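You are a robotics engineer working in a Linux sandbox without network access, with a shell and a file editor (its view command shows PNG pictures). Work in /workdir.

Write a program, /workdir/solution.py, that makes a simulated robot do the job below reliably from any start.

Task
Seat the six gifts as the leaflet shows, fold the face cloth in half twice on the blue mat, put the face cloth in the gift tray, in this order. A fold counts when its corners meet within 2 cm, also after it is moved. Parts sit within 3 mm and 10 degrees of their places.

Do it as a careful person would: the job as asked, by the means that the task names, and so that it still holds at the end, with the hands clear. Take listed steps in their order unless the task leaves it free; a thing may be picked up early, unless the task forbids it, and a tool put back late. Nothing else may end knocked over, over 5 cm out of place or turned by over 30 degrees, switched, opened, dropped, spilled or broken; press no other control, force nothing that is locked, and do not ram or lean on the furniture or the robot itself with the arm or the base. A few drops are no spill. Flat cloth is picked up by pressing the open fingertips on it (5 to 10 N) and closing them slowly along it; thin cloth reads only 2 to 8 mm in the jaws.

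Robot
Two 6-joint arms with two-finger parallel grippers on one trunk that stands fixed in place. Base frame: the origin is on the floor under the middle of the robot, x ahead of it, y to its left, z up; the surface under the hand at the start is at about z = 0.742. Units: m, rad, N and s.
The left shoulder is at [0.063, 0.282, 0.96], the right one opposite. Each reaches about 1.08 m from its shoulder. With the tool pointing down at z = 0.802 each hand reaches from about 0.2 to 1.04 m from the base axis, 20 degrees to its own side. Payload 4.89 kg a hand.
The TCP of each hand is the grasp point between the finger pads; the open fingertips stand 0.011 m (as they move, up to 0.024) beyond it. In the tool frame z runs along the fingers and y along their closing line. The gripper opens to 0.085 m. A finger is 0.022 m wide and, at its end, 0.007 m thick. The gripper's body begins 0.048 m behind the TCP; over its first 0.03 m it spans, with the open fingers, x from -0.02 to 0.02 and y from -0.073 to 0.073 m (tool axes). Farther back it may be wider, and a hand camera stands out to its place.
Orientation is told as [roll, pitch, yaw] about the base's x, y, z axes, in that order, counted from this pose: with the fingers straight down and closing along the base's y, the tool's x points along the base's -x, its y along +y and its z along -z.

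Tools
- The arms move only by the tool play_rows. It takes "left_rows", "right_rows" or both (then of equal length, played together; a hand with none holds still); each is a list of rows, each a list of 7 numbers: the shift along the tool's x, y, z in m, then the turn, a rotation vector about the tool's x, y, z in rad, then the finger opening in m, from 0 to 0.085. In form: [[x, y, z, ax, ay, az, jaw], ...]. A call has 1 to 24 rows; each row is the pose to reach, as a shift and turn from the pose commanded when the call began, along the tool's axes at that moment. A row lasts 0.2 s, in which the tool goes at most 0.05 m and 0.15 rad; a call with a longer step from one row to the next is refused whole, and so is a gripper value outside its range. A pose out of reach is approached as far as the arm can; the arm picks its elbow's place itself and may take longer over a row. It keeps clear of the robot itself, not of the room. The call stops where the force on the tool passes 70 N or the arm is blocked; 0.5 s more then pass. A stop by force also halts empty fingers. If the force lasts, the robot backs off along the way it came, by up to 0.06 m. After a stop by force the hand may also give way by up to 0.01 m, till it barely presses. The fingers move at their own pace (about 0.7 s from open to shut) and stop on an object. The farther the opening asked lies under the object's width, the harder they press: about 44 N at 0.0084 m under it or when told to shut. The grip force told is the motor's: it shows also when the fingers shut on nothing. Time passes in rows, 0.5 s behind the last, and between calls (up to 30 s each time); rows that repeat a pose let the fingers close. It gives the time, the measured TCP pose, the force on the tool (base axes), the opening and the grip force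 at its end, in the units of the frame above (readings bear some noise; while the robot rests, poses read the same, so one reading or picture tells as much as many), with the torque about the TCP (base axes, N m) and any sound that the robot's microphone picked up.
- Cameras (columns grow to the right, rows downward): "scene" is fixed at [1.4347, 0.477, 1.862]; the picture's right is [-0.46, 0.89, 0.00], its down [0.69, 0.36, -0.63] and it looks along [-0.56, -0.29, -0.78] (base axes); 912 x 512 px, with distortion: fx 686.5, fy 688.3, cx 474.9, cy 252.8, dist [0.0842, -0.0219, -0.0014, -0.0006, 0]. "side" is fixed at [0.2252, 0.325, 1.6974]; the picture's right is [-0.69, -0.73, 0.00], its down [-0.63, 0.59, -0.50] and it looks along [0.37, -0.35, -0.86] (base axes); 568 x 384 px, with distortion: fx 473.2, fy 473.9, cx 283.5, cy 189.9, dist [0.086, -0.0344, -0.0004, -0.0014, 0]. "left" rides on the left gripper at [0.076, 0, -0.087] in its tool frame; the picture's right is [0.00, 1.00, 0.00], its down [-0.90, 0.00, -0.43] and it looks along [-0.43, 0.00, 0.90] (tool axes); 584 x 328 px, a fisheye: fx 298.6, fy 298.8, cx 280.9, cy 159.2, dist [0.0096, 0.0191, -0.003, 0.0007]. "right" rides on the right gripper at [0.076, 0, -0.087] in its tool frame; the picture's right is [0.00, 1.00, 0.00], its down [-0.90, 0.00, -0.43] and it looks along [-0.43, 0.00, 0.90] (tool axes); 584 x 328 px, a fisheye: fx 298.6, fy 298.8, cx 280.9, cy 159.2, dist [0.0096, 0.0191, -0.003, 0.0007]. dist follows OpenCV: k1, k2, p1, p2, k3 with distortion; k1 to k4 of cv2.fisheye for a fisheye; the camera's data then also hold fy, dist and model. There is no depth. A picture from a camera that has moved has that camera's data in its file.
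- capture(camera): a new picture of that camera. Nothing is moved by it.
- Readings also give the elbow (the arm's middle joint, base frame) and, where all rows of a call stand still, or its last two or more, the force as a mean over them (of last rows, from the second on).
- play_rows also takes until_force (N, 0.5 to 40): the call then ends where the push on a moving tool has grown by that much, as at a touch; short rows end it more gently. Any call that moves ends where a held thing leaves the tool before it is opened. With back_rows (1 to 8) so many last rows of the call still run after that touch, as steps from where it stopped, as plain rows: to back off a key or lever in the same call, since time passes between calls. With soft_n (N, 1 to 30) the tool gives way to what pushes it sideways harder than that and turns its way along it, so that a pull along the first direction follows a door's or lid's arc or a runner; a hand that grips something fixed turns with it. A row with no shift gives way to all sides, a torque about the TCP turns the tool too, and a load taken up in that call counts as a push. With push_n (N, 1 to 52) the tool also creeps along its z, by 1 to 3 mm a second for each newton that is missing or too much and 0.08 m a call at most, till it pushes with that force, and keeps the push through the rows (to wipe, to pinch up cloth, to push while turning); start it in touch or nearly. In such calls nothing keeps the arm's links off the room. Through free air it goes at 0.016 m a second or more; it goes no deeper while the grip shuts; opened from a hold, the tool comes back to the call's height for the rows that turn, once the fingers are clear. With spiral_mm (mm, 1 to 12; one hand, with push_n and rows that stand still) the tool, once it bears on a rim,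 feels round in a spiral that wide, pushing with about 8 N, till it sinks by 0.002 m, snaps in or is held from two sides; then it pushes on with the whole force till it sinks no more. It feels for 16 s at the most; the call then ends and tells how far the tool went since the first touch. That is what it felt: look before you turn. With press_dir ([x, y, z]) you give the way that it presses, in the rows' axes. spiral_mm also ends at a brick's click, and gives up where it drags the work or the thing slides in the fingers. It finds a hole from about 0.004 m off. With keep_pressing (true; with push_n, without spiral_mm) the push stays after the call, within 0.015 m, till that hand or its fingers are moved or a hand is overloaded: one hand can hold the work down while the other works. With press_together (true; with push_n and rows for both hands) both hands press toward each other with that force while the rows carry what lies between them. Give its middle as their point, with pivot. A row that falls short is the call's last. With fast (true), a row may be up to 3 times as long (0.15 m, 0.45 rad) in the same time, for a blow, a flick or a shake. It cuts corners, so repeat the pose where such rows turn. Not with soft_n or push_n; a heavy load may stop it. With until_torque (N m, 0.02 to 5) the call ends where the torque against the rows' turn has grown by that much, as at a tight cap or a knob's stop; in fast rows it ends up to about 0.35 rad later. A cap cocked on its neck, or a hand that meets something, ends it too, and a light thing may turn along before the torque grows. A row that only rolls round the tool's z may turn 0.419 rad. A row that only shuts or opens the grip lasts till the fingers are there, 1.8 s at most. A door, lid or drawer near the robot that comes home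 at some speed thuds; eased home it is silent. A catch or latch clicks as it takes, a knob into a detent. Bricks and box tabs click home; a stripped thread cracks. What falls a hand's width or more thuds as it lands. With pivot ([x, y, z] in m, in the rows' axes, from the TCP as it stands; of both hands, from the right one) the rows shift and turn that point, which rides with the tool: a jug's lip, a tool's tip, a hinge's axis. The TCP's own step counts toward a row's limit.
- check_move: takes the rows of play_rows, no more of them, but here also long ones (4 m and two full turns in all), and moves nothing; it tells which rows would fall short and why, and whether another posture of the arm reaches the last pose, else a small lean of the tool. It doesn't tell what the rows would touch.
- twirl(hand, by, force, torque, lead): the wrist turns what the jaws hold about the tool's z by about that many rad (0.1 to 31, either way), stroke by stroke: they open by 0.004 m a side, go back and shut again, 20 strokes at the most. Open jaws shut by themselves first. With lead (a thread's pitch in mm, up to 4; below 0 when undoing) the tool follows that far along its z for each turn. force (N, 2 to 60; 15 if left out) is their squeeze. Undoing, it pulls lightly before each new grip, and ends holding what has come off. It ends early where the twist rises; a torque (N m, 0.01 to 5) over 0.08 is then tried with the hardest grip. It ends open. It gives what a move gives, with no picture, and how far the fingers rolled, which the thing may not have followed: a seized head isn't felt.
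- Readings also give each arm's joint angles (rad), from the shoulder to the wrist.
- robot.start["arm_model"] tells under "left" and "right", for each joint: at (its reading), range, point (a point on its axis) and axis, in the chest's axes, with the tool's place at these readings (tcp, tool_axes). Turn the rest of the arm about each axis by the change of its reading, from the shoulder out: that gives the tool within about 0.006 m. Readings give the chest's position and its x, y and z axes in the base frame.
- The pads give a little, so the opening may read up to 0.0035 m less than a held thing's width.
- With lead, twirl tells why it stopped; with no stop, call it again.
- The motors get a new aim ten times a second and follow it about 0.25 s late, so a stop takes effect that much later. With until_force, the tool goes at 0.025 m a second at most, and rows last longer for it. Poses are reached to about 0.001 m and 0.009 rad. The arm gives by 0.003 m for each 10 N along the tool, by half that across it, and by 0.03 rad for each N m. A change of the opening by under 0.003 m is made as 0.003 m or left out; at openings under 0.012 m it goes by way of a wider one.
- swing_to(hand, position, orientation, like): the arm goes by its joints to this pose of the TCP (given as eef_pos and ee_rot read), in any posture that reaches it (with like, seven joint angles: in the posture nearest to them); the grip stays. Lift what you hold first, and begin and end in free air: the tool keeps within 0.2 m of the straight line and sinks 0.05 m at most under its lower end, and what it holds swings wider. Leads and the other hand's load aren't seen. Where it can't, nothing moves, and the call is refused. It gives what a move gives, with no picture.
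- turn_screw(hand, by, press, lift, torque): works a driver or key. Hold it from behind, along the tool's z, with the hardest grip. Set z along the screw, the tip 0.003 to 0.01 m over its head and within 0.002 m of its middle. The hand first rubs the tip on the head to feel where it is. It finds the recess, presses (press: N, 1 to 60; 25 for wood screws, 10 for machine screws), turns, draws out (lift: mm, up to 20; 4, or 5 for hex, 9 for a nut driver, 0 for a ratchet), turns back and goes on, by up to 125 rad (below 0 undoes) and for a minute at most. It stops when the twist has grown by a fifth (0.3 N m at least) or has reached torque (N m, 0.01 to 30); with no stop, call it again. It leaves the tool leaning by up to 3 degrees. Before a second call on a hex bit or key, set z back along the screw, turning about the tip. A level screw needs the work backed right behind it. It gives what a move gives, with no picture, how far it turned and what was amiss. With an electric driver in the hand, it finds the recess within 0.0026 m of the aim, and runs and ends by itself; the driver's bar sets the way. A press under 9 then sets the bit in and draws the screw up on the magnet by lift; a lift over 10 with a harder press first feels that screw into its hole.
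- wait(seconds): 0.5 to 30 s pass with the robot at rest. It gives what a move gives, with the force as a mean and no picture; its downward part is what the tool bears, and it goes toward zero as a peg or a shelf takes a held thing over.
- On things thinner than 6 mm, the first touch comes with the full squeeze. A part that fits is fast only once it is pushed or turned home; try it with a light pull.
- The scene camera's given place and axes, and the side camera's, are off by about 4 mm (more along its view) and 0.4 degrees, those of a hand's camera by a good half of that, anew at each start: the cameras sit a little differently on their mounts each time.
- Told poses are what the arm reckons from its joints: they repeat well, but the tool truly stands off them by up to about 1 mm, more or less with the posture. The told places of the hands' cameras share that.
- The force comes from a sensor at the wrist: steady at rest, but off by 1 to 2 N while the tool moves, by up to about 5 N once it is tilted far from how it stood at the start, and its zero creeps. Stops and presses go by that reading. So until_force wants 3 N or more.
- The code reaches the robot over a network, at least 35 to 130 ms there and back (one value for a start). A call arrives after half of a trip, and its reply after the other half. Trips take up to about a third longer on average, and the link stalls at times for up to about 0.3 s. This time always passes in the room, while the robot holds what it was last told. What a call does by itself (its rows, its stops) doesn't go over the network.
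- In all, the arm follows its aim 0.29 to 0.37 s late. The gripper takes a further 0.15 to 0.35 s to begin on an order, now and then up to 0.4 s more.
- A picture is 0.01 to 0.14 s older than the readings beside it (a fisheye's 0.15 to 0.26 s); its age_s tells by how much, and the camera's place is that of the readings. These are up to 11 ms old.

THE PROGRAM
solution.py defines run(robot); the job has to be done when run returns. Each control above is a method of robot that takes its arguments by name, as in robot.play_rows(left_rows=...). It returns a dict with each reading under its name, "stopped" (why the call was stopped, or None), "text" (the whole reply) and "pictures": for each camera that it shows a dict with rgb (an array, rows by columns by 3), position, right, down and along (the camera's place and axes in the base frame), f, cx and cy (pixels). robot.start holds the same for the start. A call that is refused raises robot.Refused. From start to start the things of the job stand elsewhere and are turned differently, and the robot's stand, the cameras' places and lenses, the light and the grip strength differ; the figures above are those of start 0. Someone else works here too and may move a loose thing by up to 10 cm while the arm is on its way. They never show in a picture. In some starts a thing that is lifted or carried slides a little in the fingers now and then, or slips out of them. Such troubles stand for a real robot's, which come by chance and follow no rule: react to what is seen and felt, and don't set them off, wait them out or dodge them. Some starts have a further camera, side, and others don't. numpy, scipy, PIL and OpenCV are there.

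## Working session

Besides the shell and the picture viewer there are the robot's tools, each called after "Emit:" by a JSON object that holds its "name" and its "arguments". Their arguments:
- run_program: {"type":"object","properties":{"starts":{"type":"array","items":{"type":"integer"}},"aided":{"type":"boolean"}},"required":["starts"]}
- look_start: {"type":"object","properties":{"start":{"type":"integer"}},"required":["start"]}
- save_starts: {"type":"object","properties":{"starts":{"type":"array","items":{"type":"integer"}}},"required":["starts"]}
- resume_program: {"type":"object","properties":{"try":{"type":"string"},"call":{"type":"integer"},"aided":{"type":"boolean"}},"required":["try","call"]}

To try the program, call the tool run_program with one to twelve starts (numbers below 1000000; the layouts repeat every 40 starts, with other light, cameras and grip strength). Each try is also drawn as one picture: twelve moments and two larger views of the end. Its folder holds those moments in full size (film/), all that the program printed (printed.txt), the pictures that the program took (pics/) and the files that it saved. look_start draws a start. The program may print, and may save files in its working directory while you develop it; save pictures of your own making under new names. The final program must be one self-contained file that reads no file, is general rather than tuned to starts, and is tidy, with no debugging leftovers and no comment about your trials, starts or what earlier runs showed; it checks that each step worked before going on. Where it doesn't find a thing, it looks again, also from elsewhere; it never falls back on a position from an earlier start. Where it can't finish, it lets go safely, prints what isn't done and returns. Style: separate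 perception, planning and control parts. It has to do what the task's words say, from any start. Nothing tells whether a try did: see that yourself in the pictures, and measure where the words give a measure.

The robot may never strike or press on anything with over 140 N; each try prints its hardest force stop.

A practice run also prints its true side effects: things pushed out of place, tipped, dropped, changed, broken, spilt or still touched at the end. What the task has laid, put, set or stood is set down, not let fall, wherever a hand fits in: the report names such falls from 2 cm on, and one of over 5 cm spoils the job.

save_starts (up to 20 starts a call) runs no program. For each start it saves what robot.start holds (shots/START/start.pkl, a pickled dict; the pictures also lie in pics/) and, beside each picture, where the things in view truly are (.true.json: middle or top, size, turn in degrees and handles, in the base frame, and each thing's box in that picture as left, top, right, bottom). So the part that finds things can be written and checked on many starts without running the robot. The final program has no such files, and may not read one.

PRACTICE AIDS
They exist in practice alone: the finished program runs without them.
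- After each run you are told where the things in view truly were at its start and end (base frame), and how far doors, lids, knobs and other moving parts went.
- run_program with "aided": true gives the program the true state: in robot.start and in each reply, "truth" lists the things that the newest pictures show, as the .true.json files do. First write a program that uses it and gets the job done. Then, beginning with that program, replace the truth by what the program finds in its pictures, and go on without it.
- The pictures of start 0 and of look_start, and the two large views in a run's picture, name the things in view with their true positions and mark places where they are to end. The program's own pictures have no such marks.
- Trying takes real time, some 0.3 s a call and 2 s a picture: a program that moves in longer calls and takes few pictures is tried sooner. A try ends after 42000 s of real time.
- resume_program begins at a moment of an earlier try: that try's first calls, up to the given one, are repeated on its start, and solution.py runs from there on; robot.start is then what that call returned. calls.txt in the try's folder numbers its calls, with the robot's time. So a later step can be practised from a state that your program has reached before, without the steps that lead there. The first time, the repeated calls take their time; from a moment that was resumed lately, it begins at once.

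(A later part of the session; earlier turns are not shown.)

```bash
cd /workdir && python cl.py 058 2>&1 | tail -n +200; cat src/00_head.py src/10_geometry.py src/25_see_cloth.py
```

```text
      [306] jog2 u [2 2 -2] v [3 1 6] z [7 16 22 30] S6 F [1.7, 1.2] wall [1 1]
      [314] back u [6 6 -2] v [3 0 7] z [7 13 18 25] S11 F [2.2, 2.6] wall [22 29]
      [326] tray2 u [6 6 -2] v [3 0 7] z [7 13 18 25] S11 xxxxx
  DONE min 20
   <326 again> .28p .41pp .48pg 1.u22ss 1.u5
  [401] sl 0.45 0.0ss .53 F1m[13 -3] F1s[11 -4] g15s .27
    [437] F2 u [0 11 12 -5] v [0 -6 -6 -2] z [4 10 16 25] S17.1 g17
      [443] mat u [11 12 -5] v [-6 -6 -2] z [4 10 16 25] S17 x--x-s .26
      [460] end u [8 6 -8] v [1 6 11] z [7 12 16 27] S19
      [468] pat u [8 6 -8] v [2 7 12] z [7 12 16 25] S19 F [3.0] wall [39 17]
      [480] tray u [8 6 -8] v [2 7 12] z [7 12 16 25] S19 xxxxx
      [488] jog1 22 u [0 1 -8] v [1 8 14] z [8 14 19 33] S16 F [1.7, 1.6] wall [1 4]
      [496] jog2 u [0 1 -6] v [-1 7 15] z [7 13 19 36] S17 F [1.8, 1.1] wall [1 2]
      [504] back u [6 6 -4] v [1 6 14] z [7 12 17 28] S16 F [2.3, 2.9] wall [21 28]
      [516] tray2 u [6 6 -4] v [1 6 14] z [7 12 17 28] S16 xxxxx
  DONE min 38
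   <516 again> .29p .31p .43pp <561 slip> .38p .44pp .48pp 1.u7ss 1.u6
  [637] sl 0.15 0.0ss .54 F1m[11 7] n F1m[9 1] F1s[13 1] g13s .27
    [684] F2 u [0 13 12 -3] v [0 2 2 0] z [3 6 14 24] S16.0 g17
      [690] mat u [13 12 -3] v [2 2 0] z [3 6 14 24] S16 x--x-s .25
      [707] end u [12 14 -1] v [-2 -1 -1] z [7 9 20 29] S15
      [715] pat u [12 14 0] v [-1 0 0] z [7 9 19 25] S14 F [3.1] wall [35 38]
      [727] tray u [12 14 0] v [-1 0 0] z [7 9 19 25] S14 xxxxx
      [735] jog1 22 u [11 10 2] v [-3 -5 2] z [7 8 20 30] S12 F [2.0, 1.8] wall [0 2]
      [743] jog2 u [6 6 3] v [-5 -9 1] z [7 7 16 36] S10 F [2.1, 1.7] wall [0 2]
      [751] back u [13 16 3] v [-4 -4 3] z [7 7 16 25] S17 F [4.9, 6.8] wall [17 27]
      [763] tray2 u [13 16 3] v [-4 -4 3] z [7 7 16 25] S17 xxxxx
  DONE min 61
   real 3680
"""Pack the face care gift tray: seat six gifts, fold the face cloth twice, lay it in the tray.

The file has five parts: the things of the job, geometry, perception, planning and control.
Lengths are in metres, angles in radians, and a flat pose is (x, y, yaw) in the base frame.
"""
import itertools
import time
from collections import namedtuple
from contextlib import suppress
from functools import partial

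import cv2
import numpy as np
from scipy import ndimage
from scipy.optimize import least_squares
from scipy.signal import find_peaks
from scipy.spatial.transform import Rotation

# ======================================================================================
# The things of the job
# ======================================================================================

HANDS = ("left", "right")
TABLE = 0.742
MAT = np.array([0.744, 0.456])

# The leaflet is an A3 sheet on a stand that leans back from the mat.
LEAFLET_WIDTH, LEAFLET_DEPTH, LEAFLET_HEIGHT = 0.42, 0.14, 0.263

# In the tray's frame y points from the insert to the compartment for the cloth.
TRAY = np.array([0.21, 0.29])
TRAY_RIM = TABLE + 0.035
TRAY_FLOOR = TABLE + 0.004
INSERT_TOP = TABLE + 0.034
POCKET_FLOOR = TABLE + 0.024
INSERT = (-0.1014, 0.1014, -0.1416, -0.0356)
COMPARTMENT = (-0.099, 0.099, -0.033, 0.139)

# period: the turn after which a gift looks the same again (0 for a round one).
# pocket: its place in the tray's frame, as the leaflet shows it.
# coat: the colours of its body and of its lid or cap.
# bands: the colours of its top along its length, as (colour, width, from, to).
Gift = namedtuple("Gift", "name width length height period pocket coat bands")
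GIFTS = (
    Gift("face cream jar", 0.048, 0.048, 0.036, 0, (-0.0698, -0.0885), ("white", "metal"),
         (("silver", 0.048, -0.024, 0.024),)),
    Gift("serum bottle", 0.028, 0.075, 0.024, 2 * np.pi, (-0.0154, -0.0885), ("navy", "yellow"),
         (("yellow", 0.023, 0.017, 0.0375), ("white", 0.023, -0.0295, 0.0078))),
    Gift("eye cream pot", 0.034, 0.034, 0.029, 0, (0.0318, -0.0635), ("mint", "deep green"),
         (("green", 0.034, -0.017, 0.017),)),
    Gift("lip balm pot", 0.028, 0.028, 0.028, 0, (0.0318, -0.1145), ("white", "red"),
         (("red", 0.028, -0.014, 0.014),)),
    Gift("honey soap", 0.030, 0.040, 0.025, np.pi, (0.0770, -0.0633), ("yellow", "yellow"),
         (("yellow", 0.03, 0.0083, 0.02), ("white", 0.03, -0.0083, 0.0083),
          ("yellow", 0.03, -0.02, -0.0083))),
    Gift("sea salt soap", 0.030, 0.040, 0.025, np.pi, (0.0770, -0.1137), ("azure", "azure"),
         (("azure", 0.03, 0.0083, 0.02), ("white", 0.03, -0.0083, 0.0083),
          ("azure", 0.03, -0.02, -0.0083))),
)
# Where a gift is: its flat pose and the height that it stands on.
Spot = namedtuple("Spot", "pose foot")
# How a gift lies that may have tipped over: its middle, and its own axes as columns.
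Lie = namedtuple("Lie", "centre axes")

CLOTH = 0.25
CORNER_GAP = 0.02


class Unfinished(Exception):
    """A step of the job could not be done."""


# ======================================================================================
# Geometry
# ======================================================================================

UP = np.array([0.0, 0.0, 1.0])


def norm(v):
    return np.sqrt(np.square(v).sum(-1))


def unit(v):
    v = np.asarray(v, float)
    return v / np.maximum(norm(v), 1e-12)[..., None]


def wrap(angle, period=2 * np.pi):
    return (angle + period / 2) % period - period / 2


def heading(v):
    return np.arctan2(v[1], v[0])


def direction(angle):
    return np.stack([np.cos(angle), np.sin(angle)], -1)


def leftward(v):
    return np.stack([-v[..., 1], v[..., 0]], -1)


def turned(points, angle):
    c, s = np.cos(angle), np.sin(angle)
    return np.asarray(points, float) @ np.array([[c, s], [-s, c]])


def spin(angle):
    """The matrix, or matrices, of a turn about the vertical."""
    return Rotation.from_rotvec(np.multiply.outer(angle, UP)).as_matrix()


def to_world(pose, points):
    return turned(points, pose[2]) + pose[:2]


def to_local(pose, points):
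    return turned(np.asarray(points, float)[..., :2] - pose[:2], -pose[2])


def at_height(points, z=0.0):
    points = np.asarray(points, float)[..., :2]
    return np.concatenate([points, np.broadcast_to(z, points.shape[:-1])[..., None]], -1)


def box(x0, x1, y0, y1):
    """The corners of a rectangle, counterclockwise."""
    return np.array([[x0, y0], [x1, y0], [x1, y1], [x0, y1]])


def centred_box(size):
    return box(-size[0] / 2, size[0] / 2, -size[1] / 2, size[1] / 2)


def disc(diameter):
    return direction(np.linspace(0, 2 * np.pi, 48, endpoint=False)) * diameter / 2


def box_distance(pose, size, points):
    """How far points lie outside a rectangle; below zero inside it."""
    over = np.abs(to_local(pose, points)) - np.asarray(size) / 2
    return norm(np.maximum(over, 0)) + np.minimum(over.max(-1), 0)


def bisector(quad, k):
    """The heading that halves a corner of a quadrilateral."""
    return heading(unit(quad[k - 1] - quad[k]) + unit(quad[k - 3] - quad[k]))


def along_outline(polygon, spacing, trim=0.0):
    """Points on a counterclockwise polygon with their outward normals."""
    points, normals = [], []
    for a, b in zip(polygon, np.roll(polygon, -1, 0)):
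        way, length = unit(b - a), norm(b - a) - 2 * trim
        count = max(1, int(round(length / spacing)))
        points += [a + way * (trim + length * (k + 0.5) / count) for k in range(count)]
        normals += [-leftward(way)] * count
    return np.array(points), np.array(normals)


# A corner: where it is, the heading of its bisector, half its angle, how likely it is one of the
# cloth's own, and whether it is a right angle that may lie on other layers.
Corner = namedtuple("Corner", "point inward half likeness upper")
# The cloth's outline, the outline's convex corners, and all corners that may be the cloth's own.
Cloth = namedtuple("Cloth", "outline tips corners")
# At a folded corner: where the outermost hems meet, and where those of the top layer meet.
Hems = namedtuple("Hems", "outer top")


def cloth_cover(view, mat):
    """The points of the mat, a centimetre apart, that the cloth covers."""
    chart = Chart(mat, MAT, 0.01)
    pink = chart.draw(view, ["pink"], TABLE + 0.015)["pink"]
    return chart.points[ndimage.binary_opening(pink > 0.5, iterations=2)]


def cloth_outline(view, mat, z=TABLE + 0.004):
    """The cloth's outline, counterclockwise in steps of 1 mm, and whether all of it is in view."""
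    chart = Chart(mat, MAT + 0.36, 0.0015)
    layer = chart.draw(view, ("pink", "seen"), z)
    pink = cv2.GaussianBlur(layer["pink"], (0, 0), 1.0) > 0.5
    labels, count = ndimage.label(pink)
    near = box_distance(mat, MAT, chart.points) < 0
    sizes = np.bincount(labels[near & pink], minlength=count + 1) * chart.cell ** 2
    if sizes.max() < 0.001:
        return None, False
    blob = np.uint8(labels == sizes.argmax())
    whole = layer["seen"][cv2.dilate(blob, np.ones((7, 7), np.uint8)) > 0].min() > 0.5
    contour = max(cv2.findContours(blob, cv2.RETR_EXTERNAL, cv2.CHAIN_APPROX_NONE)[0], key=len)
    ring = ndimage.gaussian_filter1d(chart.place(contour[::-1, 0]), 1.2, axis=0, mode="wrap")
    ring = np.vstack([ring, ring[:1]])
    way = np.concatenate([[0], np.cumsum(norm(np.diff(ring, axis=0)))])
    return np.stack([np.interp(np.arange(0, way[-1], 0.001), way, c) for c in ring.T], 1), whole


def outline_tips(outline):
    """The outline's convex corners, each where the straight bits on its two sides meet."""
    back, ahead = (unit(np.roll(outline, k, 0) - outline) for k in (18, -18))
    angles = np.arctan2((leftward(ahead) * back).sum(1), (ahead * back).sum(1)) % (2 * np.pi)
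    found = []
    for k in np.nonzero((angles == ndimage.minimum_filter1d(angles, 31, mode="wrap")) & (angles < 2.3))[0]:
        a, b = (outline[(k + side * np.arange(6, 34)) % len(outline)] for side in (-1, 1))
        ways = [unit(bit[14:].mean(0) - bit[:14].mean(0)) for bit in (a, b)]
        run = np.linalg.lstsq(np.stack([ways[0], -ways[1]], 1), b.mean(0) - a.mean(0), rcond=None)[0][0]
        point = a.mean(0) + run * ways[0]
        angle = np.arccos(np.clip(unit(a[24] - outline[k]) @ unit(b[24] - outline[k]), -1, 1))
        found.append(Corner(point if norm(outline - point).min() < 0.006 else outline[k],
                            heading(a[24] + b[24] - 2 * outline[k]), angle / 2,
                            np.interp(angle, (1, 2), (0.9, 0.35)), False))
    return found


def top_corners(view, outline, z):
    """Right angles between two straight hems, each of which is brighter than what lies under it."""
    low, high = outline.min(0), outline.max(0)
    chart = Chart((*(low + high) / 2, 0.0), high - low + 0.03, 0.0015)
    pixels = view.project(at_height(chart.points, z))
    shade = cv2.GaussianBlur(sample(view.shade(), pixels), (0, 0), 0.7)
    pink, cells = sample(view.mask("pink"), pixels), chart.cells(chart.points)
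    rough = np.maximum(np.tanh(ndimage.gaussian_gradient_magnitude(shade, 1.1) / 0.024) ** 2, 1 - pink)
    ray, inside = box(0.006, 0.055, -0.0008, 0.0008), box(0.008, 0.035, 0.008, 0.035)
    angles, leaving, arriving, smooth = np.radians(np.arange(0, 360, 5)), [], [], []
    for angle in angles:
        inward = leftward(direction(angle))
        under, hem, deep = (sample(shade, cells + k * inward) for k in (-2, 2, 7))
        step = np.maximum(np.tanh((hem - under) / 0.05), 1 - sample(pink, cells - 2 * inward))
        ramp = (deep - hem) / np.clip(np.abs(hem - under) / 2, 0.03, 0.1)
        edge = np.float32(step * sample(pink, cells + 3 * inward) / (1 + ramp ** 2))
        leaving.append(chart.cover(edge, ray, angle) / area(ray))
        arriving.append(chart.cover(edge, ray, angle + np.pi) / area(ray))
        smooth.append(1 - 0.7 * chart.cover(np.float32(rough), inside, angle) / area(inside))
    second = np.max([np.roll(arriving, 18 + k, 0) * (1 - 0.02 * k * k) for k in range(-3, 4)], 0)
    scores = np.sqrt(np.abs(np.array(leaving) * second)) * smooth
    best = scores.max(0)
    peaks = (best == ndimage.maximum_filter(best, 21)) & (best > 0.68)
    return [Corner(point, angle + np.pi / 4, np.pi / 4, np.interp(score, (0.66, 0.95), (0, 0.9)), True)
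            for point, angle, score in zip(chart.points[peaks], angles[scores.argmax(0)[peaks]], best[peaks])]


def describe_cloth(view, outline, z):
    """The cloth's corners can be told only once it lies at least a third open."""
    ends, share = outline_tips(outline), area(outline) / CLOTH ** 2
    if share < 0.33:
        return Cloth(outline, ends, [])
    corners = top_corners(view, outline, z + 0.004)
    for tip in ends:
        same = [k for k, corner in enumerate(corners) if norm(corner.point - tip.point) < 0.012]
        for k in same:
            corners[k] = corners[k]._replace(likeness=max(corners[k].likeness, tip.likeness), upper=share < 0.7)
        corners += [] if same else [tip._replace(upper=share < 0.6 and tip.half > 0.7)]
    return Cloth(outline, ends, corners)


def open_square(cloth):
    """The four corners, counterclockwise, if the cloth lies open with none turned in; else None."""
    quads = [np.array([tip.point for tip in four]) for four in itertools.combinations(cloth.tips, 4)]
    quad = max(quads, key=area, default=None)
    if quad is None or area(cloth.outline) < 0.9 * CLOTH ** 2:
        return None
    sides, diagonals = norm(quad - np.roll(quad, 1, 0)), norm(quad[:2] - quad[2:])
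    return quad if np.abs(sides - CLOTH).max() < 0.025 and np.ptp(diagonals) < 0.05 else None


def unevenness(outline, quad):
    """How far an open cloth is from a smooth square: by its sides, its diagonals or dents in its hems."""
    ends = np.roll(quad, -1, 0)
    dents = ((outline[:, None] - quad) * leftward(unit(ends - quad))).sum(-1).min(1)
    dents -= ndimage.median_filter(dents, 81, mode="wrap")
    return max(CLOTH + 0.004 - norm(ends - quad).min(), np.ptp(norm(quad[:2] - quad[2:])) / 2, 2.5 * dents.max())


def fitted_quad(outline, expected):
    """The four corners of a folded cloth in the order of those expected, or None if its shape differs."""
    rough = cv2.boxPoints(cv2.minAreaRect(np.float32(outline)))
    rough = rough[norm((expected - expected.mean(0))[:, None] - (rough - rough.mean(0))).argmin(1)]
    lines = []
    for a, b in zip(rough, np.roll(rough, -1, 0)):
        along, across = to_local(np.array([*(a + b) / 2, heading(b - a)]), outline).T
        near = outline[(np.abs(along) < 0.4 * norm(b - a)) & (np.abs(across) < 0.03)]
        if len(near) < 40:
            return None
        line = cv2.fitLine(np.float32(near), cv2.DIST_L1, 0, 1e-4, 1e-3).ravel()
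        lines.append([*leftward(line[:2]), -leftward(line[:2]) @ line[2:]])
    crossings = np.cross(np.roll(lines, 1, 0), lines)
    quad = crossings[:, :2] / crossings[:, 2:]
    lengths = [norm(corners[:, None] - corners) for corners in (quad, expected)]
    return quad if np.abs(lengths[0] - lengths[1]).max() < 0.035 else None


def hem_lines(view, image, corner, along, across, runs, depths, least):
    """From outside in, a point and the way of each edge across which an image changes by so much a mm."""
    slopes, steps = np.linspace(-0.35, 0.35, 15), np.arange(*depths, 0.0004)
    ways = along + slopes[:, None] * across
    middles = corner[:2] + np.mean(runs) * along + steps[:, None] * across
    points = middles + (np.linspace(-0.5, 0.5, 30)[:, None, None] * np.ptp(runs) * ways)[:, :, None]
    values = sample(image, view.project(at_height(points, corner[2])).reshape(-1, len(steps), 2))
    rise = ndimage.gaussian_filter1d(values.reshape(points.shape[:-1]), 1.3, order=1) / 0.4
    rise = np.abs(np.median(rise, 0))
    peaks, _ = find_peaks(rise.max(0), prominence=min(least, 0.6 * rise.max()))
    return [(middles[peak], unit(ways[rise[:, peak].argmax()])) for peak in peaks]


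def lies_on_top(view, corner, inward):
    """Whether no further hem crosses the cloth inside a corner."""
    chart = Chart((*corner[:2] + 0.064 * direction(inward), inward - np.pi / 4), (0.062, 0.062), 0.0007)
    pixels = view.project(at_height(chart.points, corner[2]))
    on_cloth = cv2.erode(sample(view.mask("pink"), pixels), np.ones((9, 9))) > 0.5
    sharp = ndimage.gaussian_gradient_magnitude(sample(view.shade(), pixels), 1.3) > 0.045
    return np.sum(sharp & on_cloth) < 100


def measure_corner(view, corner, inward):
    """The hems at a corner of the folded cloth, from a view straight above it; or None."""
    sides = direction(inward + np.array([-1, 1]) * np.pi / 4)

    def meeting(image, which, near, *window):
        lines = [hem_lines(view, image, at_height(near, corner[2]), *ways, *window) for ways in (sides, sides[::-1])]
        if not all(lines):
            return near, None
        (a, a_way), (b, b_way) = (found[which] for found in lines)
        return a + a_way * (leftward(b_way) @ (b - a)) / (leftward(b_way) @ a_way), np.array([a, b])

    pink, shade = cv2.GaussianBlur(view.mask("pink"), (0, 0), 1.0), view.shade()
    rough, hems = meeting(pink, 0, corner, (0.03, 0.06), (-0.025, 0.025), np.inf)
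    if hems is None or sample(view.clear, view.project(at_height(hems, corner[2]))[None]).min() < 1:
        return None
    outer, _ = meeting(pink, 0, rough, (0.005, 0.027), (-0.01, 0.01), np.inf)
    edges = shade + 0.3 * pink
    top, _ = meeting(edges, -1, outer, (0.03, 0.055), (-0.01, 0.04), 0.055)
    top, _ = meeting(edges, -1, top, (0.004, 0.024), (-0.01, 0.01), 0.055)
    return Hems(outer, top) if lies_on_top(view, at_height(top, corner[2]), inward) else None


def lies_as_before(view, outline, point):
    """Whether, around a point, a close view shows cloth just where the outline has it."""
    chart = Chart((*point[:2], 0.0), (0.2, 0.2), 0.002)
    layer = chart.draw(view, ("pink", "seen"), TABLE + 0.004)
    inside = cv2.fillPoly(np.zeros(layer["pink"].shape, np.uint8), [np.int32(chart.cells(outline) + 0.5)], 1)
    depth = np.maximum(ndimage.distance_transform_edt(inside), ndimage.distance_transform_edt(1 - inside))
    wrong = (depth * chart.cell > 0.016) & (layer["seen"] > 0.5) & ((layer["pink"] > 0.5) != inside)
    return wrong.sum() * chart.cell ** 2 < 0.0015
```

```bash
cd /workdir && cat src/45_plan_cloth.py; cat exp/dbg.py
```

```text
# A knot of a stroke on the cloth: the fingertips' place, the heading along which they close, their
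# opening, the wrist's tilt toward that heading, and whether the tool may lean to gain reach.
Knot = namedtuple("Knot", "point heading opening tilt loose", defaults=(0.0, 0.0, True))
# A stroke takes hold of the cloth with a kind of grip, may lift it clear, leads it somewhere and
# leaves it there.
Stroke = namedtuple("Stroke", "grip take lift lead leave", defaults=([], [], []))
# How a hand does a stroke: on which side its camera is, and its pitch about the closing line.
STYLES = [(side, pitch) for pitch in (0.0, 0.15, -0.15, 0.3, -0.3, 0.45, -0.45, 0.6, -0.6) for side in (1, -1)]

PINCH = 0.05
# A grip at a corner stands this far from the hem beside it.
GRIP_INSET = 0.018
CLOTH_HOVER = TABLE + 0.085
# The first fold puts the upper layer this far toward the end that stays down in the second, to
# make up for the shorter way of the inner layers round the second crease.
LAYER_LEAD = 0.012
# How far short of its goal the fingers stop with a scooped hem, which unrolls when they open.
FIRST_SHORT, SECOND_SHORT = 0.035, 0.039
# By the number of layers: how far inside its hem a scoop holds the cloth down, how far from the
# corner it does so, and at which height the shut fingertips move the top layer alone.
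SCOOP_DEPTH = {1: 0.037, 2: 0.043}
SCOOP_INSET = {1: 0.019, 2: 0.058}
NUDGE_HEIGHT = {2: 0.0075, 4: 0.017, 5: 0.021}
# The folded cloth is carried by a grip this far inside its open corner.
SQUEEZE_DEPTH = 0.027


def knot_pose(hand, knot, style):
    side, pitch = style
    axes = leaned(tool_axes(knot.heading + side * np.pi / 2, pitch), direction(knot.heading), knot.tilt)
    home = unit((ARM_BASE[hand] - knot.point)[:2])
    for lean in np.arange(0, 0.81 if knot.loose else 0.01, 0.04):
        tool = leaned(axes, home, lean)
        rise = 0.011 * abs(tool[2, 0]) + knot.opening / 2 * (abs(tool[2, 1]) - abs(axes[2, 1]))
        pose = tips_at(knot.point + UP * rise, tool, knot.opening)
        if wrist_span(hand, pose) < UPPER_ARM + FOREARM - 0.012:
            break
    return pose


def narrowed(stroke, share):
    """A stroke that makes only a share of its move from the end of its lift to the start of its lead."""
    shift = (1 - share) * (stroke.lift[-1].point - stroke.lead[0].point)
    lead, leave = ([knot._replace(point=knot.point + shift) for knot in part] for part in stroke[-2:])
    return stroke._replace(lead=lead, leave=leave)


class Handling(namedtuple("Handling", "slant strokes styles")):
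    """A stroke and a style for one hand or both; slant tells how far from upright the tools are."""

    def poses(self, *parts):
        return {hand: [knot_pose(hand, knot, self.styles[hand]) for part in parts for knot in getattr(stroke, part)]
                for hand, stroke in self.strokes.items()}


def stroke_options(bench, hand, stroke):
    """Each style in which a hand can do a stroke, the most upright first, with the arm's postures."""
    _, take, lift, lead, leave = stroke
    closing = [take[1]._replace(opening=take[1].opening / 3), take[-1]]
    knots = take[1::-1] + closing + lift + lead[::-1 - len(lead) // 12 * 3][::-1] + leave[-1:]
    knots += narrowed(stroke, 0.0).lead[:0:-2] if lift else []
    other = other_hand(hand)
    resting = posture(other, rest_pose(other, -1))
    for style in STYLES:
        arms = []
        for knot in knots:
            pose = knot_pose(hand, knot, style)
            arm = posture(hand, pose)
            if bench.margin(hand, pose, resting) < 0 or bench.tray_room(arm) < 0.001:
                break
            if arms and abs(arm.roll - arms[-1].roll) > np.pi:
                break
            arms.append(arm)
        else:
            yield style, arms


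def plan_handling(bench, strokes):
    """The most upright way for the hands to do their strokes together, or None."""
    first, *other = [stroke_options(bench, hand, stroke) for hand, stroke in strokes.items()]
    first = list(itertools.islice(first, None if other else 1))
    choices = [(sum(abs(style[1]) for style, _ in choice), choice)
               for choice in (itertools.product(first, *other) if first else ())]
    for total, choice in sorted(choices, key=lambda c: c[0]):
        styles, arms = zip(*choice)
        if not other or min(map(arm_gap, *arms)) > 0.02:
            return Handling(total, strokes, dict(zip(strokes, styles)))
    return None


def slant(plan):
    return np.inf if plan is None else plan.slant


def cheapest(rated):
    """Of pairs of a cost and a plan or None, the plan for which cost and slant are least."""
    return min(rated, key=lambda pair: pair[0] + slant(pair[1]), default=(0, None))[1]


def best_hand(bench, stroke):
    """The stroke done by the hand that stays most nearly upright in it, or None."""
    hands = sorted(HANDS, key=lambda hand: norm(ARM_BASE[hand] - stroke.take[0].point))
    return min((plan_handling(bench, {hand: stroke}) for hand in hands), key=slant)


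def pinch_grip(point, inward):
    """Above a point, open on the cloth there, and shut; this takes the top layer alone."""
    return Stroke("pinch", [
        Knot(at_height(point, CLOTH_HOVER), inward, PINCH, 0.0, False),
        Knot(at_height(point, TABLE + 0.007), inward, PINCH, 0.0, False),
        Knot(at_height(point + 0.4 * PINCH * direction(inward), TABLE + 0.004), inward, 0.0, 0.0, False)])


def scoop_grip(edge, inward, layers):
    """The inner finger rests on the layers while the outer one, on the mat, pushes them up to it."""
    knots, way, thickness = [], direction(inward), 0.0038 * layers
    depth = SCOOP_DEPTH[layers]
    for opening in np.linspace(depth + 0.012, thickness + 0.005, 14):
        tilt = np.arcsin(thickness / (opening + 0.007))
        point = edge + (depth - opening / 2 * np.cos(tilt)) * way
        z = TABLE + thickness - 0.0013 - opening / 2 * np.sin(tilt)
        knots.append(Knot(at_height(point, z), inward, opening, -tilt, False))
    return Stroke("scoop", [knots[0]._replace(point=at_height(knots[0].point, CLOTH_HOVER)), *knots,
                            knots[-1]._replace(opening=0.0)])


def flap(grip):
    """How much of the hem lies folded back when the cloth is laid down from this grip."""
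    return 0.058 if grip.grip == "pinch" else FIRST_SHORT


def brush_knots(last, way, opening=0.035, length=0.08, rise=0.0):
    """The fingers open and brush the hem that they held, which lies folded back, out flat."""
    return [last._replace(point=last.point + shift, opening=opening)
            for shift in (at_height(0.012 * way), at_height(length * way, rise))]


def arc_knots(start, end, height=0.065):
    """From a knot over an arc to a point, where the tool is upright."""
    return [Knot(start.point + (end - start.point) * (t / 2 + (1 - np.cos(np.pi * t)) / 4)
                 + UP * height * np.sin(np.pi * t), start.heading, 0.0, start.tilt * (1 - t))
            for t in np.linspace(0, 1, 17)[1:]]


def first_fold_strokes(square, hands, toward):
    """Corners 0 and 3 of the square go onto 1 and 2; toward is 1 to lead to 3's side, else -1."""
    strokes, across = {}, unit(square[2] - square[1])
    for hand, held, met, side in zip(hands, square[[0, 3]], square[[1, 2]], (1, -1)):
        way, inset = unit(met - held), SCOOP_INSET[1] * side * across
        grip = scoop_grip(held + inset, heading(way), 1)
        end = met + inset - FIRST_SHORT * way + toward * LAYER_LEAD * across
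        lead = arc_knots(grip.take[-1], at_height(end, TABLE + 0.018))
        strokes[hand] = grip._replace(lead=lead, leave=brush_knots(lead[-1], way, 0.03, 0.042, 0.012))
    return strokes


def strip_of(square, toward):
    """The corners after the first fold: the free ones, first that which moves next, then the crease's."""
    creased = (square[:2].mean(0), square[2:].mean(0))[::-toward]
    return np.array([*square[1:3][::toward], *creased])


def stack_of(strip):
    """The corners after the second fold: that at which all four meet, then along the ends of the strip."""
    return np.array([strip[1], strip[2], strip[2:].mean(0), strip[:2].mean(0)])


def second_fold_stroke(strip):
    way = unit(strip[1] - strip[0])
    inset = SCOOP_INSET[2] * leftward(way) * np.sign(leftward(way) @ (strip[3] - strip[0]))
    skew = way * ((strip[3] - strip[0]) @ way) * SCOOP_INSET[2] / norm(strip[3] - strip[0])
    grip = scoop_grip(strip[0] + inset + skew, heading(way), 2)
    lead = arc_knots(grip.take[-1], at_height(strip[1] + inset - skew - SECOND_SHORT * way, TABLE + 0.03))
    return grip._replace(lead=lead, leave=brush_knots(lead[-1], way, 0.04, 0.07, 0.004))


def plan_nudge(bench, point, shift, layers):
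    """How the shut fingertips slide the top layer of the folded cloth along, or None."""
    z = TABLE + NUDGE_HEIGHT[layers]
    path = [at_height(*spot) for spot in ((point, CLOTH_HOVER), (point, z), (point + shift, z),
                                          (point + shift, z + 0.015), (point + shift, z + 0.03))]
    strokes = ([Knot(spot, heading(shift) + turn, loose=False) for spot in path] for turn in (0.0, np.pi / 2))
    return min((best_hand(bench, Stroke("touch", knots[:2], [], knots[2:3], knots[3:])) for knots in strokes),
               key=slant)


def raising_stroke(stack):
    """Squeeze the folded cloth across the corner at which its four corners meet, and raise it on end."""
    way, across = direction(bisector(stack, 0)), bisector(stack, 0) + np.pi / 2
    point = at_height(stack[0] + SQUEEZE_DEPTH * way, TABLE - 0.0015)
    closing = [Knot(point, across, opening, loose=False) for opening in np.linspace(OPEN, 0.02, 16)]
    take = [closing[0]._replace(point=at_height(point, CLOTH_HOVER)), *closing,
            Knot(point + UP * 0.001, across, loose=False)]
    return Stroke("scoop", take, lead=[Knot(point + at_height(run * way, rise), across)
                                       for run, rise in ((0.012, 0.05), (0.05, 0.12), (0.09, 0.2))])


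def stow_stroke(stack, place):
    """Lift the folded cloth and draw it down onto a place in the tray."""
    stroke, way = raising_stroke(stack), direction(bisector(place, 0))
    held, last = stroke.lead[-1], raising_stroke(place).take[-1]
    down = [Knot(at_height(last.point[:2] + run * way, TRAY_FLOOR + rise), last.heading)
            for run, rise in ((0.1, 0.196), (0.1, 0.146), (0.05, 0.086), (0.015, 0.036), (0.0, 0.006))]
    over = [Knot(held.point + t * (down[0].point - held.point), held.heading + t * wrap(last.heading - held.heading))
            for t in (1 / 3, 2 / 3)]
    opened = down[-1]._replace(opening=0.066)
    return stroke._replace(lead=stroke.lead + over + down,
                           leave=[opened, opened._replace(point=opened.point + UP * 0.08)])


Stowing = namedtuple("Stowing", "slant handling place")


def plan_stowing(bench, stack):
    """How one hand takes the folded cloth to the tray and where its corners will be, or None."""
    rated, middle = [], to_world(bench.tray, box(*COMPARTMENT).mean(0))
    for turn in wrap(bench.tray[2] + np.pi / 2 * np.arange(4) - heading(stack[1] - stack[0])):
        place = turned(stack - stack.mean(0), turn)
        place += middle - 0.011 * unit(place[0])
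        plan = best_hand(bench, stow_stroke(stack, place))
        rated.append((0.03 * abs(turn), plan and Stowing(plan.slant, plan, place)))
    return cheapest(rated)


Folding = namedtuple("Folding", "slant handling strip")


def plan_folding(bench, square, bound=np.inf):
    """How to do both folds and lift the result, with side 3-0 of the square going first; or None."""
    if box_distance(bench.mat, MAT, strip_of(square, 1)).max() > -0.01:
        return None
    plans = []
    for toward in (1, -1):
        strip = strip_of(square, toward)
        later = 2 * slant(best_hand(bench, raising_stroke(stack_of(strip))))
        if later < bound:
            later += 2 * slant(best_hand(bench, second_fold_stroke(strip)))
        if later < bound:
            first = min((plan_handling(bench, first_fold_strokes(square, hands, toward))
                         for hands in (HANDS, HANDS[::-1])), key=slant)
            plans += [Folding(first.slant + later, first, strip)] if first else []
    return min(plans, key=slant, default=None)


def folding_places(bench):
    """Squares on the free part of the mat, those best within both arms' reach first."""
    rated = []
    for centre in Chart(bench.mat, MAT - CLOTH, 0.02).points.reshape(-1, 2):
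        for angle in bench.mat[2] + np.radians(np.arange(0, 360, 15)):
            square = to_world(np.array([*centre, angle]), centred_box((CLOTH, CLOTH)))
            if box_distance(bench.mat, MAT, square).max() > -0.035:
                continue
            if box_distance(bench.tray, TRAY, np.linspace(square, np.roll(square, 1, 0), 6)).min() < 0.04:
                continue
            far = np.array([norm(square - ARM_BASE[hand][:2]) for hand in HANDS]) - (0, 0.06, 0.06, 0)
            stretch = min(max(far[0, :2].max(), far[1, 2:].max()), max(far[1, :2].max(), far[0, 2:].max()))
            rated.append((max(stretch, 0.8) + 0.1 * stretch - 0.05 * np.cos(angle)
                          + 0.2 * abs(to_local(bench.mat, centre)[1]), square))
    return [square for _, square in sorted(rated, key=lambda r: r[0])]


def plan_workplaces(bench):
    """Squares on which the cloth can be spread out for folding, the best first, and that one's slant."""
    found = []
    for count, square in enumerate(folding_places(bench)):
        if found and count > max(300 * found[0][0], 400 - 80 * len(found)):
            break
        bound = min([np.inf] + [least for least, other in found if same_place(square, other)]) - 0.01
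        plan = plan_folding(bench, square, bound) if bound > 0 else None
        if slant(plan) < bound:
            found = [pair for pair in found if not same_place(square, pair[1])] + [(plan.slant, square)]
            found.sort(key=lambda pair: pair[0])
    if not found:
        raise Unfinished("there is no room within reach to fold the face cloth")
    return [square for least, square in found[:6] if least < found[0][0] + 1], found[0][0]


def same_place(square, other):
    return norm(square[:, None] - other).min(1).max() < 0.06


def free_room(bench, point):
    """How far a point lies inside the part of the mat that the tray leaves free."""
    return min(-box_distance(bench.mat, MAT, point), box_distance(bench.tray, TRAY, point) - 0.01)


def lay_strokes(bench, grips, end, way):
    """Lift the cloth clear by one grip or two, and draw it down onto the mat, going that way to the end.

    Of two grips the first comes to the left of the way, and they are a hem's length apart.
    """
    hang, span = (0.2, CLOTH - 0.02) if len(grips) == 2 else (0.29, 0.0)
    middle = np.mean([grip.take[-1].point for grip in grips], 0)
    rise = np.interp(box_distance(bench.tray, TRAY, middle), (0.05, 0.2), (hang + 0.05, 0.5 * hang))
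    raised, strokes = middle + UP * rise, []
< truncated lines 296-305 >
...(1 - t) * (down[0] - raised), held.heading + t * turn) for t in np.linspace(0, 1, 4)]
        lead = [Knot(point + at_height(span / 2 * out), held.heading + turn) for point in down]
        strokes.append(grip._replace(lift=lift, lead=lead, leave=brush_knots(lead[-1], way, length=flap(grip) + 0.022)))
    return strokes


def plan_drag(bench, grips, centre):
    """How one hand lays the cloth out by the first of the grips that it can do, or None."""
    lines = []
    for way, back in itertools.product(direction(bench.mat[2] + np.arange(12) * np.pi / 6), (0.08, 0.14)):
        tail = centre - back * way
        stretch = max(norm(tail + 0.05 * way - ARM_BASE[hand][:2]) for hand in HANDS)
        if (free_room(bench, tail) > 0.06 and free_room(bench, tail + 0.34 * way) > 0.03
                and box_distance(bench.tray, TRAY, tail + 0.37 * way) > 0.05):
            lines.append((min(free_room(bench, tail), 0.12) - max(stretch, 0.8), tail + 0.29 * way, way))
    for grip in grips:
        if not best_hand(bench, grip):
            continue
        inward = direction(grip.take[0].heading)
        for _, end, way in sorted(lines, key=lambda line: -line[0] - 0.02 * line[2] @ inward):
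            plan = best_hand(bench, *lay_strokes(bench, [grip], end, way))
            if plan:
                return plan
    return None


def plan_spread(bench, grips, squares):
    """How both hands lay the cloth by the ends of a hem on the first square that allows it, or None."""
    short = np.mean([flap(grip) for grip in grips])
    pairings = [hands for hands in (HANDS, HANDS[::-1]) if plan_handling(bench, dict(zip(hands, grips)))]
    for square in squares:
        rated = []
        for hands, k, order in itertools.product(pairings, range(4), (1, -1)):
            hem, way = square[[k, k - 1]], unit(square[k] - square[k - 3])
            strokes = lay_strokes(bench, grips[::order], hem.mean(0) - short * way, way)
            twist = max(abs(stroke.lift[-1].heading - stroke.lift[0].heading) for stroke in strokes)
            turns_over = any(direction(stroke.lead[0].heading) @ way > 0 for stroke in strokes)
            if twist < 2.9 and turns_over and box_distance(bench.tray, TRAY, hem + 0.04 * way).min() > 0.025:
                rated.append((0.1 * twist - 2 * min(0.04, free_room(bench, hem.mean(0) - 0.29 * way)),
                              plan_handling(bench, dict(zip(hands[::order], strokes)))))
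        if cheapest(rated):
            return cheapest(rated)
    return None


def plan_relaying(bench, quad, squares):
    """How both hands scoop up a hem of the cloth that lies open and lay it smooth on a square."""
    rated = []
    for a, b in zip(quad, np.roll(quad, -1, 0)):
        inset = GRIP_INSET * unit(b - a)
        grips = [scoop_grip(point, heading(b - a) + np.pi / 2, 1) for point in (a + inset, b - inset)]
        rated.append((30 * max(0.0, CLOTH - norm(b - a)), plan_spread(bench, grips, squares)))
    return cheapest(rated)


def hem_grip(corner, side):
    """A grip that folds up the hem on one side of a corner."""
    hem = corner.inward + side * corner.half
    edge, inward = corner.point + GRIP_INSET * direction(hem), hem - side * np.pi / 2
    if corner.upper:
        return pinch_grip(edge + (0.006 + PINCH / 2) * direction(inward), inward)
    return scoop_grip(edge, inward, 1)._replace(grip="grope")


def hem_between(a, b, outline):
    """How likely two corners are the ends of one hem, and the grips for that hem."""
    runs, guesses = np.linspace(0.04, CLOTH - 0.035, 30)[:, None], []
    for sides in itertools.product((1, -1), repeat=2):
        one, other = (c.point + runs * direction(c.inward + side * c.half) for c, side in zip((a, b), sides))
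        guesses.append((norm(one - other[::-1]).min(), sides))
    fit = np.interp(norm(a.point - b.point) / CLOTH, (0.4, 0.8, 0.94, 1.04, 1.09), (0.3, 0.8, 1, 1, 0), left=0)
    outside = np.mean(norm(np.linspace(a.point, b.point, 20)[:, None] - outline[::3]).min(1) < 0.012)
    return (a.likeness * b.likeness * fit * (0.6 + 0.4 * outside),
            [hem_grip(corner, side) for corner, side in zip((a, b), min(guesses)[1])])


def pinch_near(outline, target, inward):
    """The pinch nearest to a target in which both open fingers stand on the cloth, or None."""
    ring = np.float32(outline[::3])
    spots = turned([(x, y) for x in (-PINCH / 2, PINCH / 2) for y in (-0.006, 0.006)], inward)
    points = Chart((*target, inward), (0.11, 0.11), 0.003).points.reshape(-1, 2)
    for point in points[np.argsort(norm(points - target))]:
        if all(cv2.pointPolygonTest(ring, tuple(point + spot), True) > 0.004 for spot in spots):
            return pinch_grip(point, inward)
    return None


def single_grips(cloth, chance):
    """Grips for one hand: at the cloth's own corners, at what sticks out, or where it is nearest."""
    outline, middle = cloth.outline, cloth.outline.mean(0)
    for corner in sorted(cloth.corners, key=lambda c: chance() - c.likeness):
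        yield from (hem_grip(corner, side) for side in (1, -1) if corner.likeness > 0.55)
    nearest = outline[norm(outline).argmin()]
    ends = sorted(cloth.tips, key=lambda tip: chance() + norm(tip.point) - 4 * norm(tip.point - middle))
    for (point, inward, *_), turn in itertools.product(
            ends + [(nearest, heading(middle - nearest)), (middle, 0.0)], (0.0, 0.8, -0.8, 1.6)):
        yield from filter(None, [pinch_near(outline, point, inward + turn)])


def plan_unfolding(bench, cloth, squares, last, chance):
    """The next move toward a flat cloth: not by the same two corners as the last, and varied by chance."""
    laid = [np.mean([knot.point[:2] for knot in stroke.leave], 0) for stroke in last.strokes.values()] if last else []
    hems = []
    for pair in itertools.combinations(cloth.corners, 2):
        score, grips = hem_between(*pair, cloth.outline)
        again = len(laid) == 2 and all(norm(laid - corner.point).min() < 0.06 for corner in pair)
        hems.append((score * (0.3 if again and area(cloth.outline) < 0.75 * CLOTH ** 2 else 1 + chance()), grips))
    hems.sort(key=lambda hem: -hem[0])
    plans = ((-3 * score, plan_spread(bench, grips, squares)) for score, grips in hems[:8] if score > 0.15)
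    return (cheapest(itertools.islice((pair for pair in plans if pair[1]), 3))
            or plan_drag(bench, single_grips(cloth, chance), squares[0].mean(0)))


import pickle,functools,traceback
np.set_printoptions(precision=4,suppress=True,linewidth=250)
LOG=open('log.txt','w'); TR={}; ST={'n':0,'t':0}
def log(*a): print(f"[{ST['n']} t{ST['t']:.0f}]",*a,file=LOG,flush=True)
class Spy:
    def __init__(s,r): s.r=r; s.start=r.start; s.Refused=r.Refused; s.note(r.start)
    def note(s,r):
        ST['t']=r.get('time',ST['t'])
        for n in {t['name'] for t in r.get('truth') or []}: TR[n]=[t for t in r['truth'] if t['name']==n]
    def __getattr__(s,n):
        def f(**k):
            r=getattr(s.r,n)(**k); ST['n']+=1; s.note(r)
            if r.get('stopped') and 'as was asked' not in r['stopped']: log('STOP',r['stopped'])
            if 'sound' in r.get('text','').lower(): log('SOUND',[l for l in r['text'].split('\n') if 'sound' in l.lower()])
            if n=='capture':
                with open('caps.pkl','ab') as o: pickle.dump(dict(n=ST['n'],t=ST['t'],cam=k['camera'],truth=r.get('truth'),width=ST['arms'].readings.get(k['camera']+'_width'),mount=ST['eyes'].mounts.get(k['camera']),mat=ST['eyes'].bench.mat,tray=ST['eyes'].bench.tray,who=[f.name for f in traceback.extract_stack()[-8:-1] if f.name!='g']),o)
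            return r
        return f
def after(cls,name,fn=None):
    o=getattr(cls,name) if cls else globals()[name]
    def g(*a,**k):
        try: r=o(*a,**k)
        except (Setback,Unfinished) as e:
            A=ST['arms']; getattr(e,'logged',0) or log(name,'!!',str(e)[:70],*([[(A.width(h),A.readings[h+'_grip_force']) for h in HANDS]] if 'fingers' in str(e) else [l[:5]+l[l.find('('):] for l in A.readings['text'].split('\n') if 'out of reach' in l] if 'short' in str(e) else [])); e.logged=1; raise
        if fn: fn(r,*a,**k)
        return r
    setattr(cls,name,g) if cls else globals().__setitem__(name,g)
def terr(gift,pose):
    T=TR.get('guest soap' if 'soap' in gift.name else gift.name)
    if not T: return 'no truth'
    t=min(T,key=lambda t:norm(t['centre'][:2]-pose[:2])); return f"err {((pose[:2]-t['centre'][:2])*1000).round(1)} {wrap(np.degrees(pose[2])-t['yaw'],np.degrees(gift.period)) if gift.period else 0:.0f}deg foot {t['foot_top_z'][0]} tilt {t['tilt']}"
after(Arms,'__init__',lambda r,s,*a: ST.update(arms=s)); after(Eyes,'__init__',lambda r,s,*a: ST.update(eyes=s))
after(Eyes,'calibrate',lambda r,s,h: log('mount',h,(s.mounts[h]*1000).round(1),'tray',s.bench.tray,[t['centre'] for t in TR.get('gift tray',[]) if 'centre' in t]))
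after(GiftPacker,'approach',lambda r,s,g: log(g.name,r[0].hand,np.round(r[0][1:],3),r[1] or '',terr(g,s.bench.loose[g].pose)))
after(GiftPacker,'seat',lambda r,s,g: log('   seated',terr(g,s.bench.pocket(g).pose))); after(Arms,'travel')
after(GiftPacker,'lower',lambda r,s,h,e: log('   touch %.1f'%(r*1000),s.arms.force(h)))
after(Eyes,'check_gifts',lambda r,s: log('CHECK',len(s.bench.seated),[terr(g,s.bench.pocket(g).pose) for g in GIFTS if g not in s.bench.seated or 'foot 0.766 tilt 0' not in terr(g,s.bench.pocket(g).pose)]))
after(Arms,'play',lambda r,s,p,**k: 'spiral_mm' in k and log('   spiral',[l[:200] for l in s.readings['text'].split('\n') if ':' not in l[:22] or 'spiral' in l][:2],((s.pose(list(p)[0]).position-list(p.values())[0][0].position)*1000).round(1)))
after(Eyes,'track_tray',lambda r,s,v: r or log('tray lost'))
def own(): return np.array(TR['face cloth'][0]['own_corners'])
def fc(r,s,*a,**k):
    with open('state%d.pkl'%ST['n'],'wb') as o: pickle.dump(dict(mat=s.bench.mat,tray=s.bench.tray,leaf=s.bench.leaflet_sides,mounts=s.mounts,cloth=s.bench.cloth),o)
    if 'face cloth' not in TR: return log('cloth',round(area(r.outline)/CLOTH**2,2))
    K=own(); log('cloth area %.2f true %.2f'%(area(r.outline)/CLOTH**2,TR['face cloth'][0]['lies_open']),'sides',(norm(K-np.roll(K,-1,0))*1000).round().astype(int),'diag',(norm(K[:2]-K[2:])*1000).round().astype(int),'cand',' '.join('%d:%d/%.1f'%(norm(K[:,:2]-c.point).argmin(),norm(K[:,:2]-c.point).min()*1000,c.likeness) for c in r.corners))
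after(Eyes,'find_cloth',fc)
EV=open('ev.pkl','ab')
def ev(kind,**k): pickle.dump(dict(kind=kind,n=ST['n'],t=ST['t'],**k),EV); EV.flush()
mm=lambda a:(np.array(a)*1000).round().astype(int)
def gr(nm):
    def f(r,s,S):
        ST.update(w=[round(s.arms.width(h)*1000,1) for h in S],tk=[tips(S[h][1]) for h in S]); log('   '+nm,[(h[0],round(s.arms.width(h)*1000,1),round(s.arms.readings[h+'_grip_force']),'tilt %.2f'%np.arcsin(abs(S[h][1].axes[2,0]))) for h in S])
    after(ClothHands,nm,f)
for nm in ('pinch','scoop','grope'): gr(nm)
def rdy(r,s,P,o):
    ST.update(f0={h:s.arms.force(h)[2] for h in HANDS},plan=P,K0='face cloth' in TR and own())
    if 'face cloth' in TR: log('   aim',[(h[0],int(norm(own()[:,:2]-k.take[1].point[:2]).argmin()),round(norm(own()[:,:2]-k.take[1].point[:2]).min()*1000)) for h,k in P.strokes.items()])
after(ClothHands,'get_ready',rdy); after(ClothHands,'handle')
after(ClothHands,'touch',lambda r,s,S: ST.update(force=[round(float(s.arms.force(h)[2]-ST['f0'][h]),1) for h in S]))
after(ClothHands,'pull_taut',lambda r,s,p: log('   taut',mm(norm(np.subtract(*map(tips,s.arms.poses().values())))),[round(float(norm(s.arms.force(h)[:2])),1) for h in HANDS],mm([s.arms.width(h) for h in HANDS]),[int(direction(k.lead[0].heading)@(k.lead[1].point-k.lead[0].point)[:2]>0) for k in p.strokes.values()]))
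after(None,'unevenness',lambda r,o,q: log('   uneven %.1f'%(r*1000),mm(norm(q-np.roll(q,1,0)))))
def spr(r,s,w,l):
    if TR:
        K=own()[:,:2]; st=r[1].strip; bm,bs=(int(norm(K-p).argmin()) for p in st[:2]); ST['ord']=[bs,(2*bs-bm)%4,(2*bm-bs)%4,bm]
    log('ORDER',ST.get('ord'),'slant',round(r[1].slant,2),round(l,2)); ev('spread')
after(ClothFolder,'spread',spr)
def KK(): return own()[ST['ord']] if TR and 'ord' in ST else None
def hem(r,s,q,k,l):
    K=KK(); ev('hems',hems=tuple(r),quad=q.copy(),k=k,l=l,K=K)
    if K is None: return log('   hems',l,k,mm(r.top-r.outer))
    u,v=(unit(q[1]-q[0]),q[1]-q[2]) if l<3 else (unit(q[0]-q[3]+q[1]-q[2]),q[0]-q[1]); v=leftward(u)*np.sign(leftward(u)@v); B=np.array([u,v]).T; P=K[:,:2]
    if l==2: log('   F1 corner',k,'lead',mm((P[2-k]-P[3-3*k])@B),'top err',mm((r.top-P[2-k])@B))
    if l>3 and k==0: log('   F2' if l==4 else '   END','u',mm((P-P[0])@u),'v',mm((P-P[0])@v),'z',mm(K[:,2]-TABLE),'top err',mm((r.top-P[3])@B),'outer err',mm(r.outer@B-(P@B).max(0)),'SPREAD %.1f'%(norm(P[:,None]-P).max()*1000))
after(Eyes,'hems_at',hem)
after(Eyes,'find_folded',lambda r,s,e,l: TR and ev({2:'F1',4:'F2',5:'END'}[l],K0=ST['K0'][ST['ord']],K1=KK(),quad=r[1].copy(),exp=e,slant=ST['plan'].slant,depth=dict(SCOOP_DEPTH),inset=dict(SCOOP_INSET),var=ST.get('var'),w=ST['w'],tk=ST['tk'],force=ST['force'],tray=s.bench.tray))
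after(None,'plan_nudge',lambda r,b,p,sh,l: log('   nudge',mm(sh),slant(r)))
for nm in ('fold_once','fold_again','stow'): after(ClothFolder,nm)
_run=run
def run(robot):
    t=time.time()
    try: _run(Spy(robot))
    finally: log('real',round(time.time()-t))
def ln(r,s,g,p):
    T=TR.get('guest soap' if 'soap' in g.name else g.name); c=r[1].centre if r[1] else p
    t=T and min(T,key=lambda t:norm(t['centre']-c)); b=s.bench
    log('  LIE',g.name[:5],'%.2f'%r[0],'at',mm(to_local(b.tray,c)),mm(c[2]-TABLE),'tilt',r[1] and round(np.degrees(np.arccos(np.clip(r[1].axes[2,2],-1,1)))),*(('/',t['tilt'],'err',mm(norm(c-t['centre']))) if t else ()))
    ev('drop',g=GIFTS.index(g),views=(ST.get('n0',0),ST['n1'],ST['n']),true=t,place=p,fit=r[1] and tuple(r[1]),seated=[GIFTS.index(x) for x in b.seated],loose={GIFTS.index(x):tuple(v) for x,v in b.loose.items()})
after(Eyes,'lie_near',ln); _ci=Eyes.circle
def ci(s,p): ST['n1']=ST['n']; return _ci(s,p)
Eyes.circle=ci
def pt(r,*a):
    gr=r and r.grip; r and log('  TURN %s w%.0f+%.0f p%.0f>%.0f r%.0f up%d'%(gr.hand[0],gr.grasp.opening*1e3,(gr.opening-gr.grasp.opening)*1e3,np.degrees(np.arcsin(gr.grasp.axes[2,0])),np.degrees(gr.pitch),np.degrees(np.arcsin(gr.grasp.axes[2,1])),gr.upright))
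after(None,'plan_turning',pt)
after(None,'plan_coaxing',lambda r,*a: log('  COAX',r and mm(r[2]))); after(GiftPacker,'recover')
after(ClothFolder,'check_stowed',lambda r,s,p: log('DONE',*((TR['face cloth'][0]['lies_open'],TR['face cloth'][0]['top_z']) if TR else ()),'margin',mm(s.bench.part_distance(COMPARTMENT,s.bench.cloth).max())))
after(ClothFolder,'expect_meeting',lambda r,s,q,*P: log('   gap',mm(max(norm(a-b) for p in P for a,b in itertools.combinations(p,2)))))
_pe=persist
def persist(arms,step,*a):
    def st():
        try: return step()
        except (ValueError,IndexError,cv2.error): log('ERROR !!',traceback.format_exc()[-900:]); raise
    return _pe(arms,st,*a)
```

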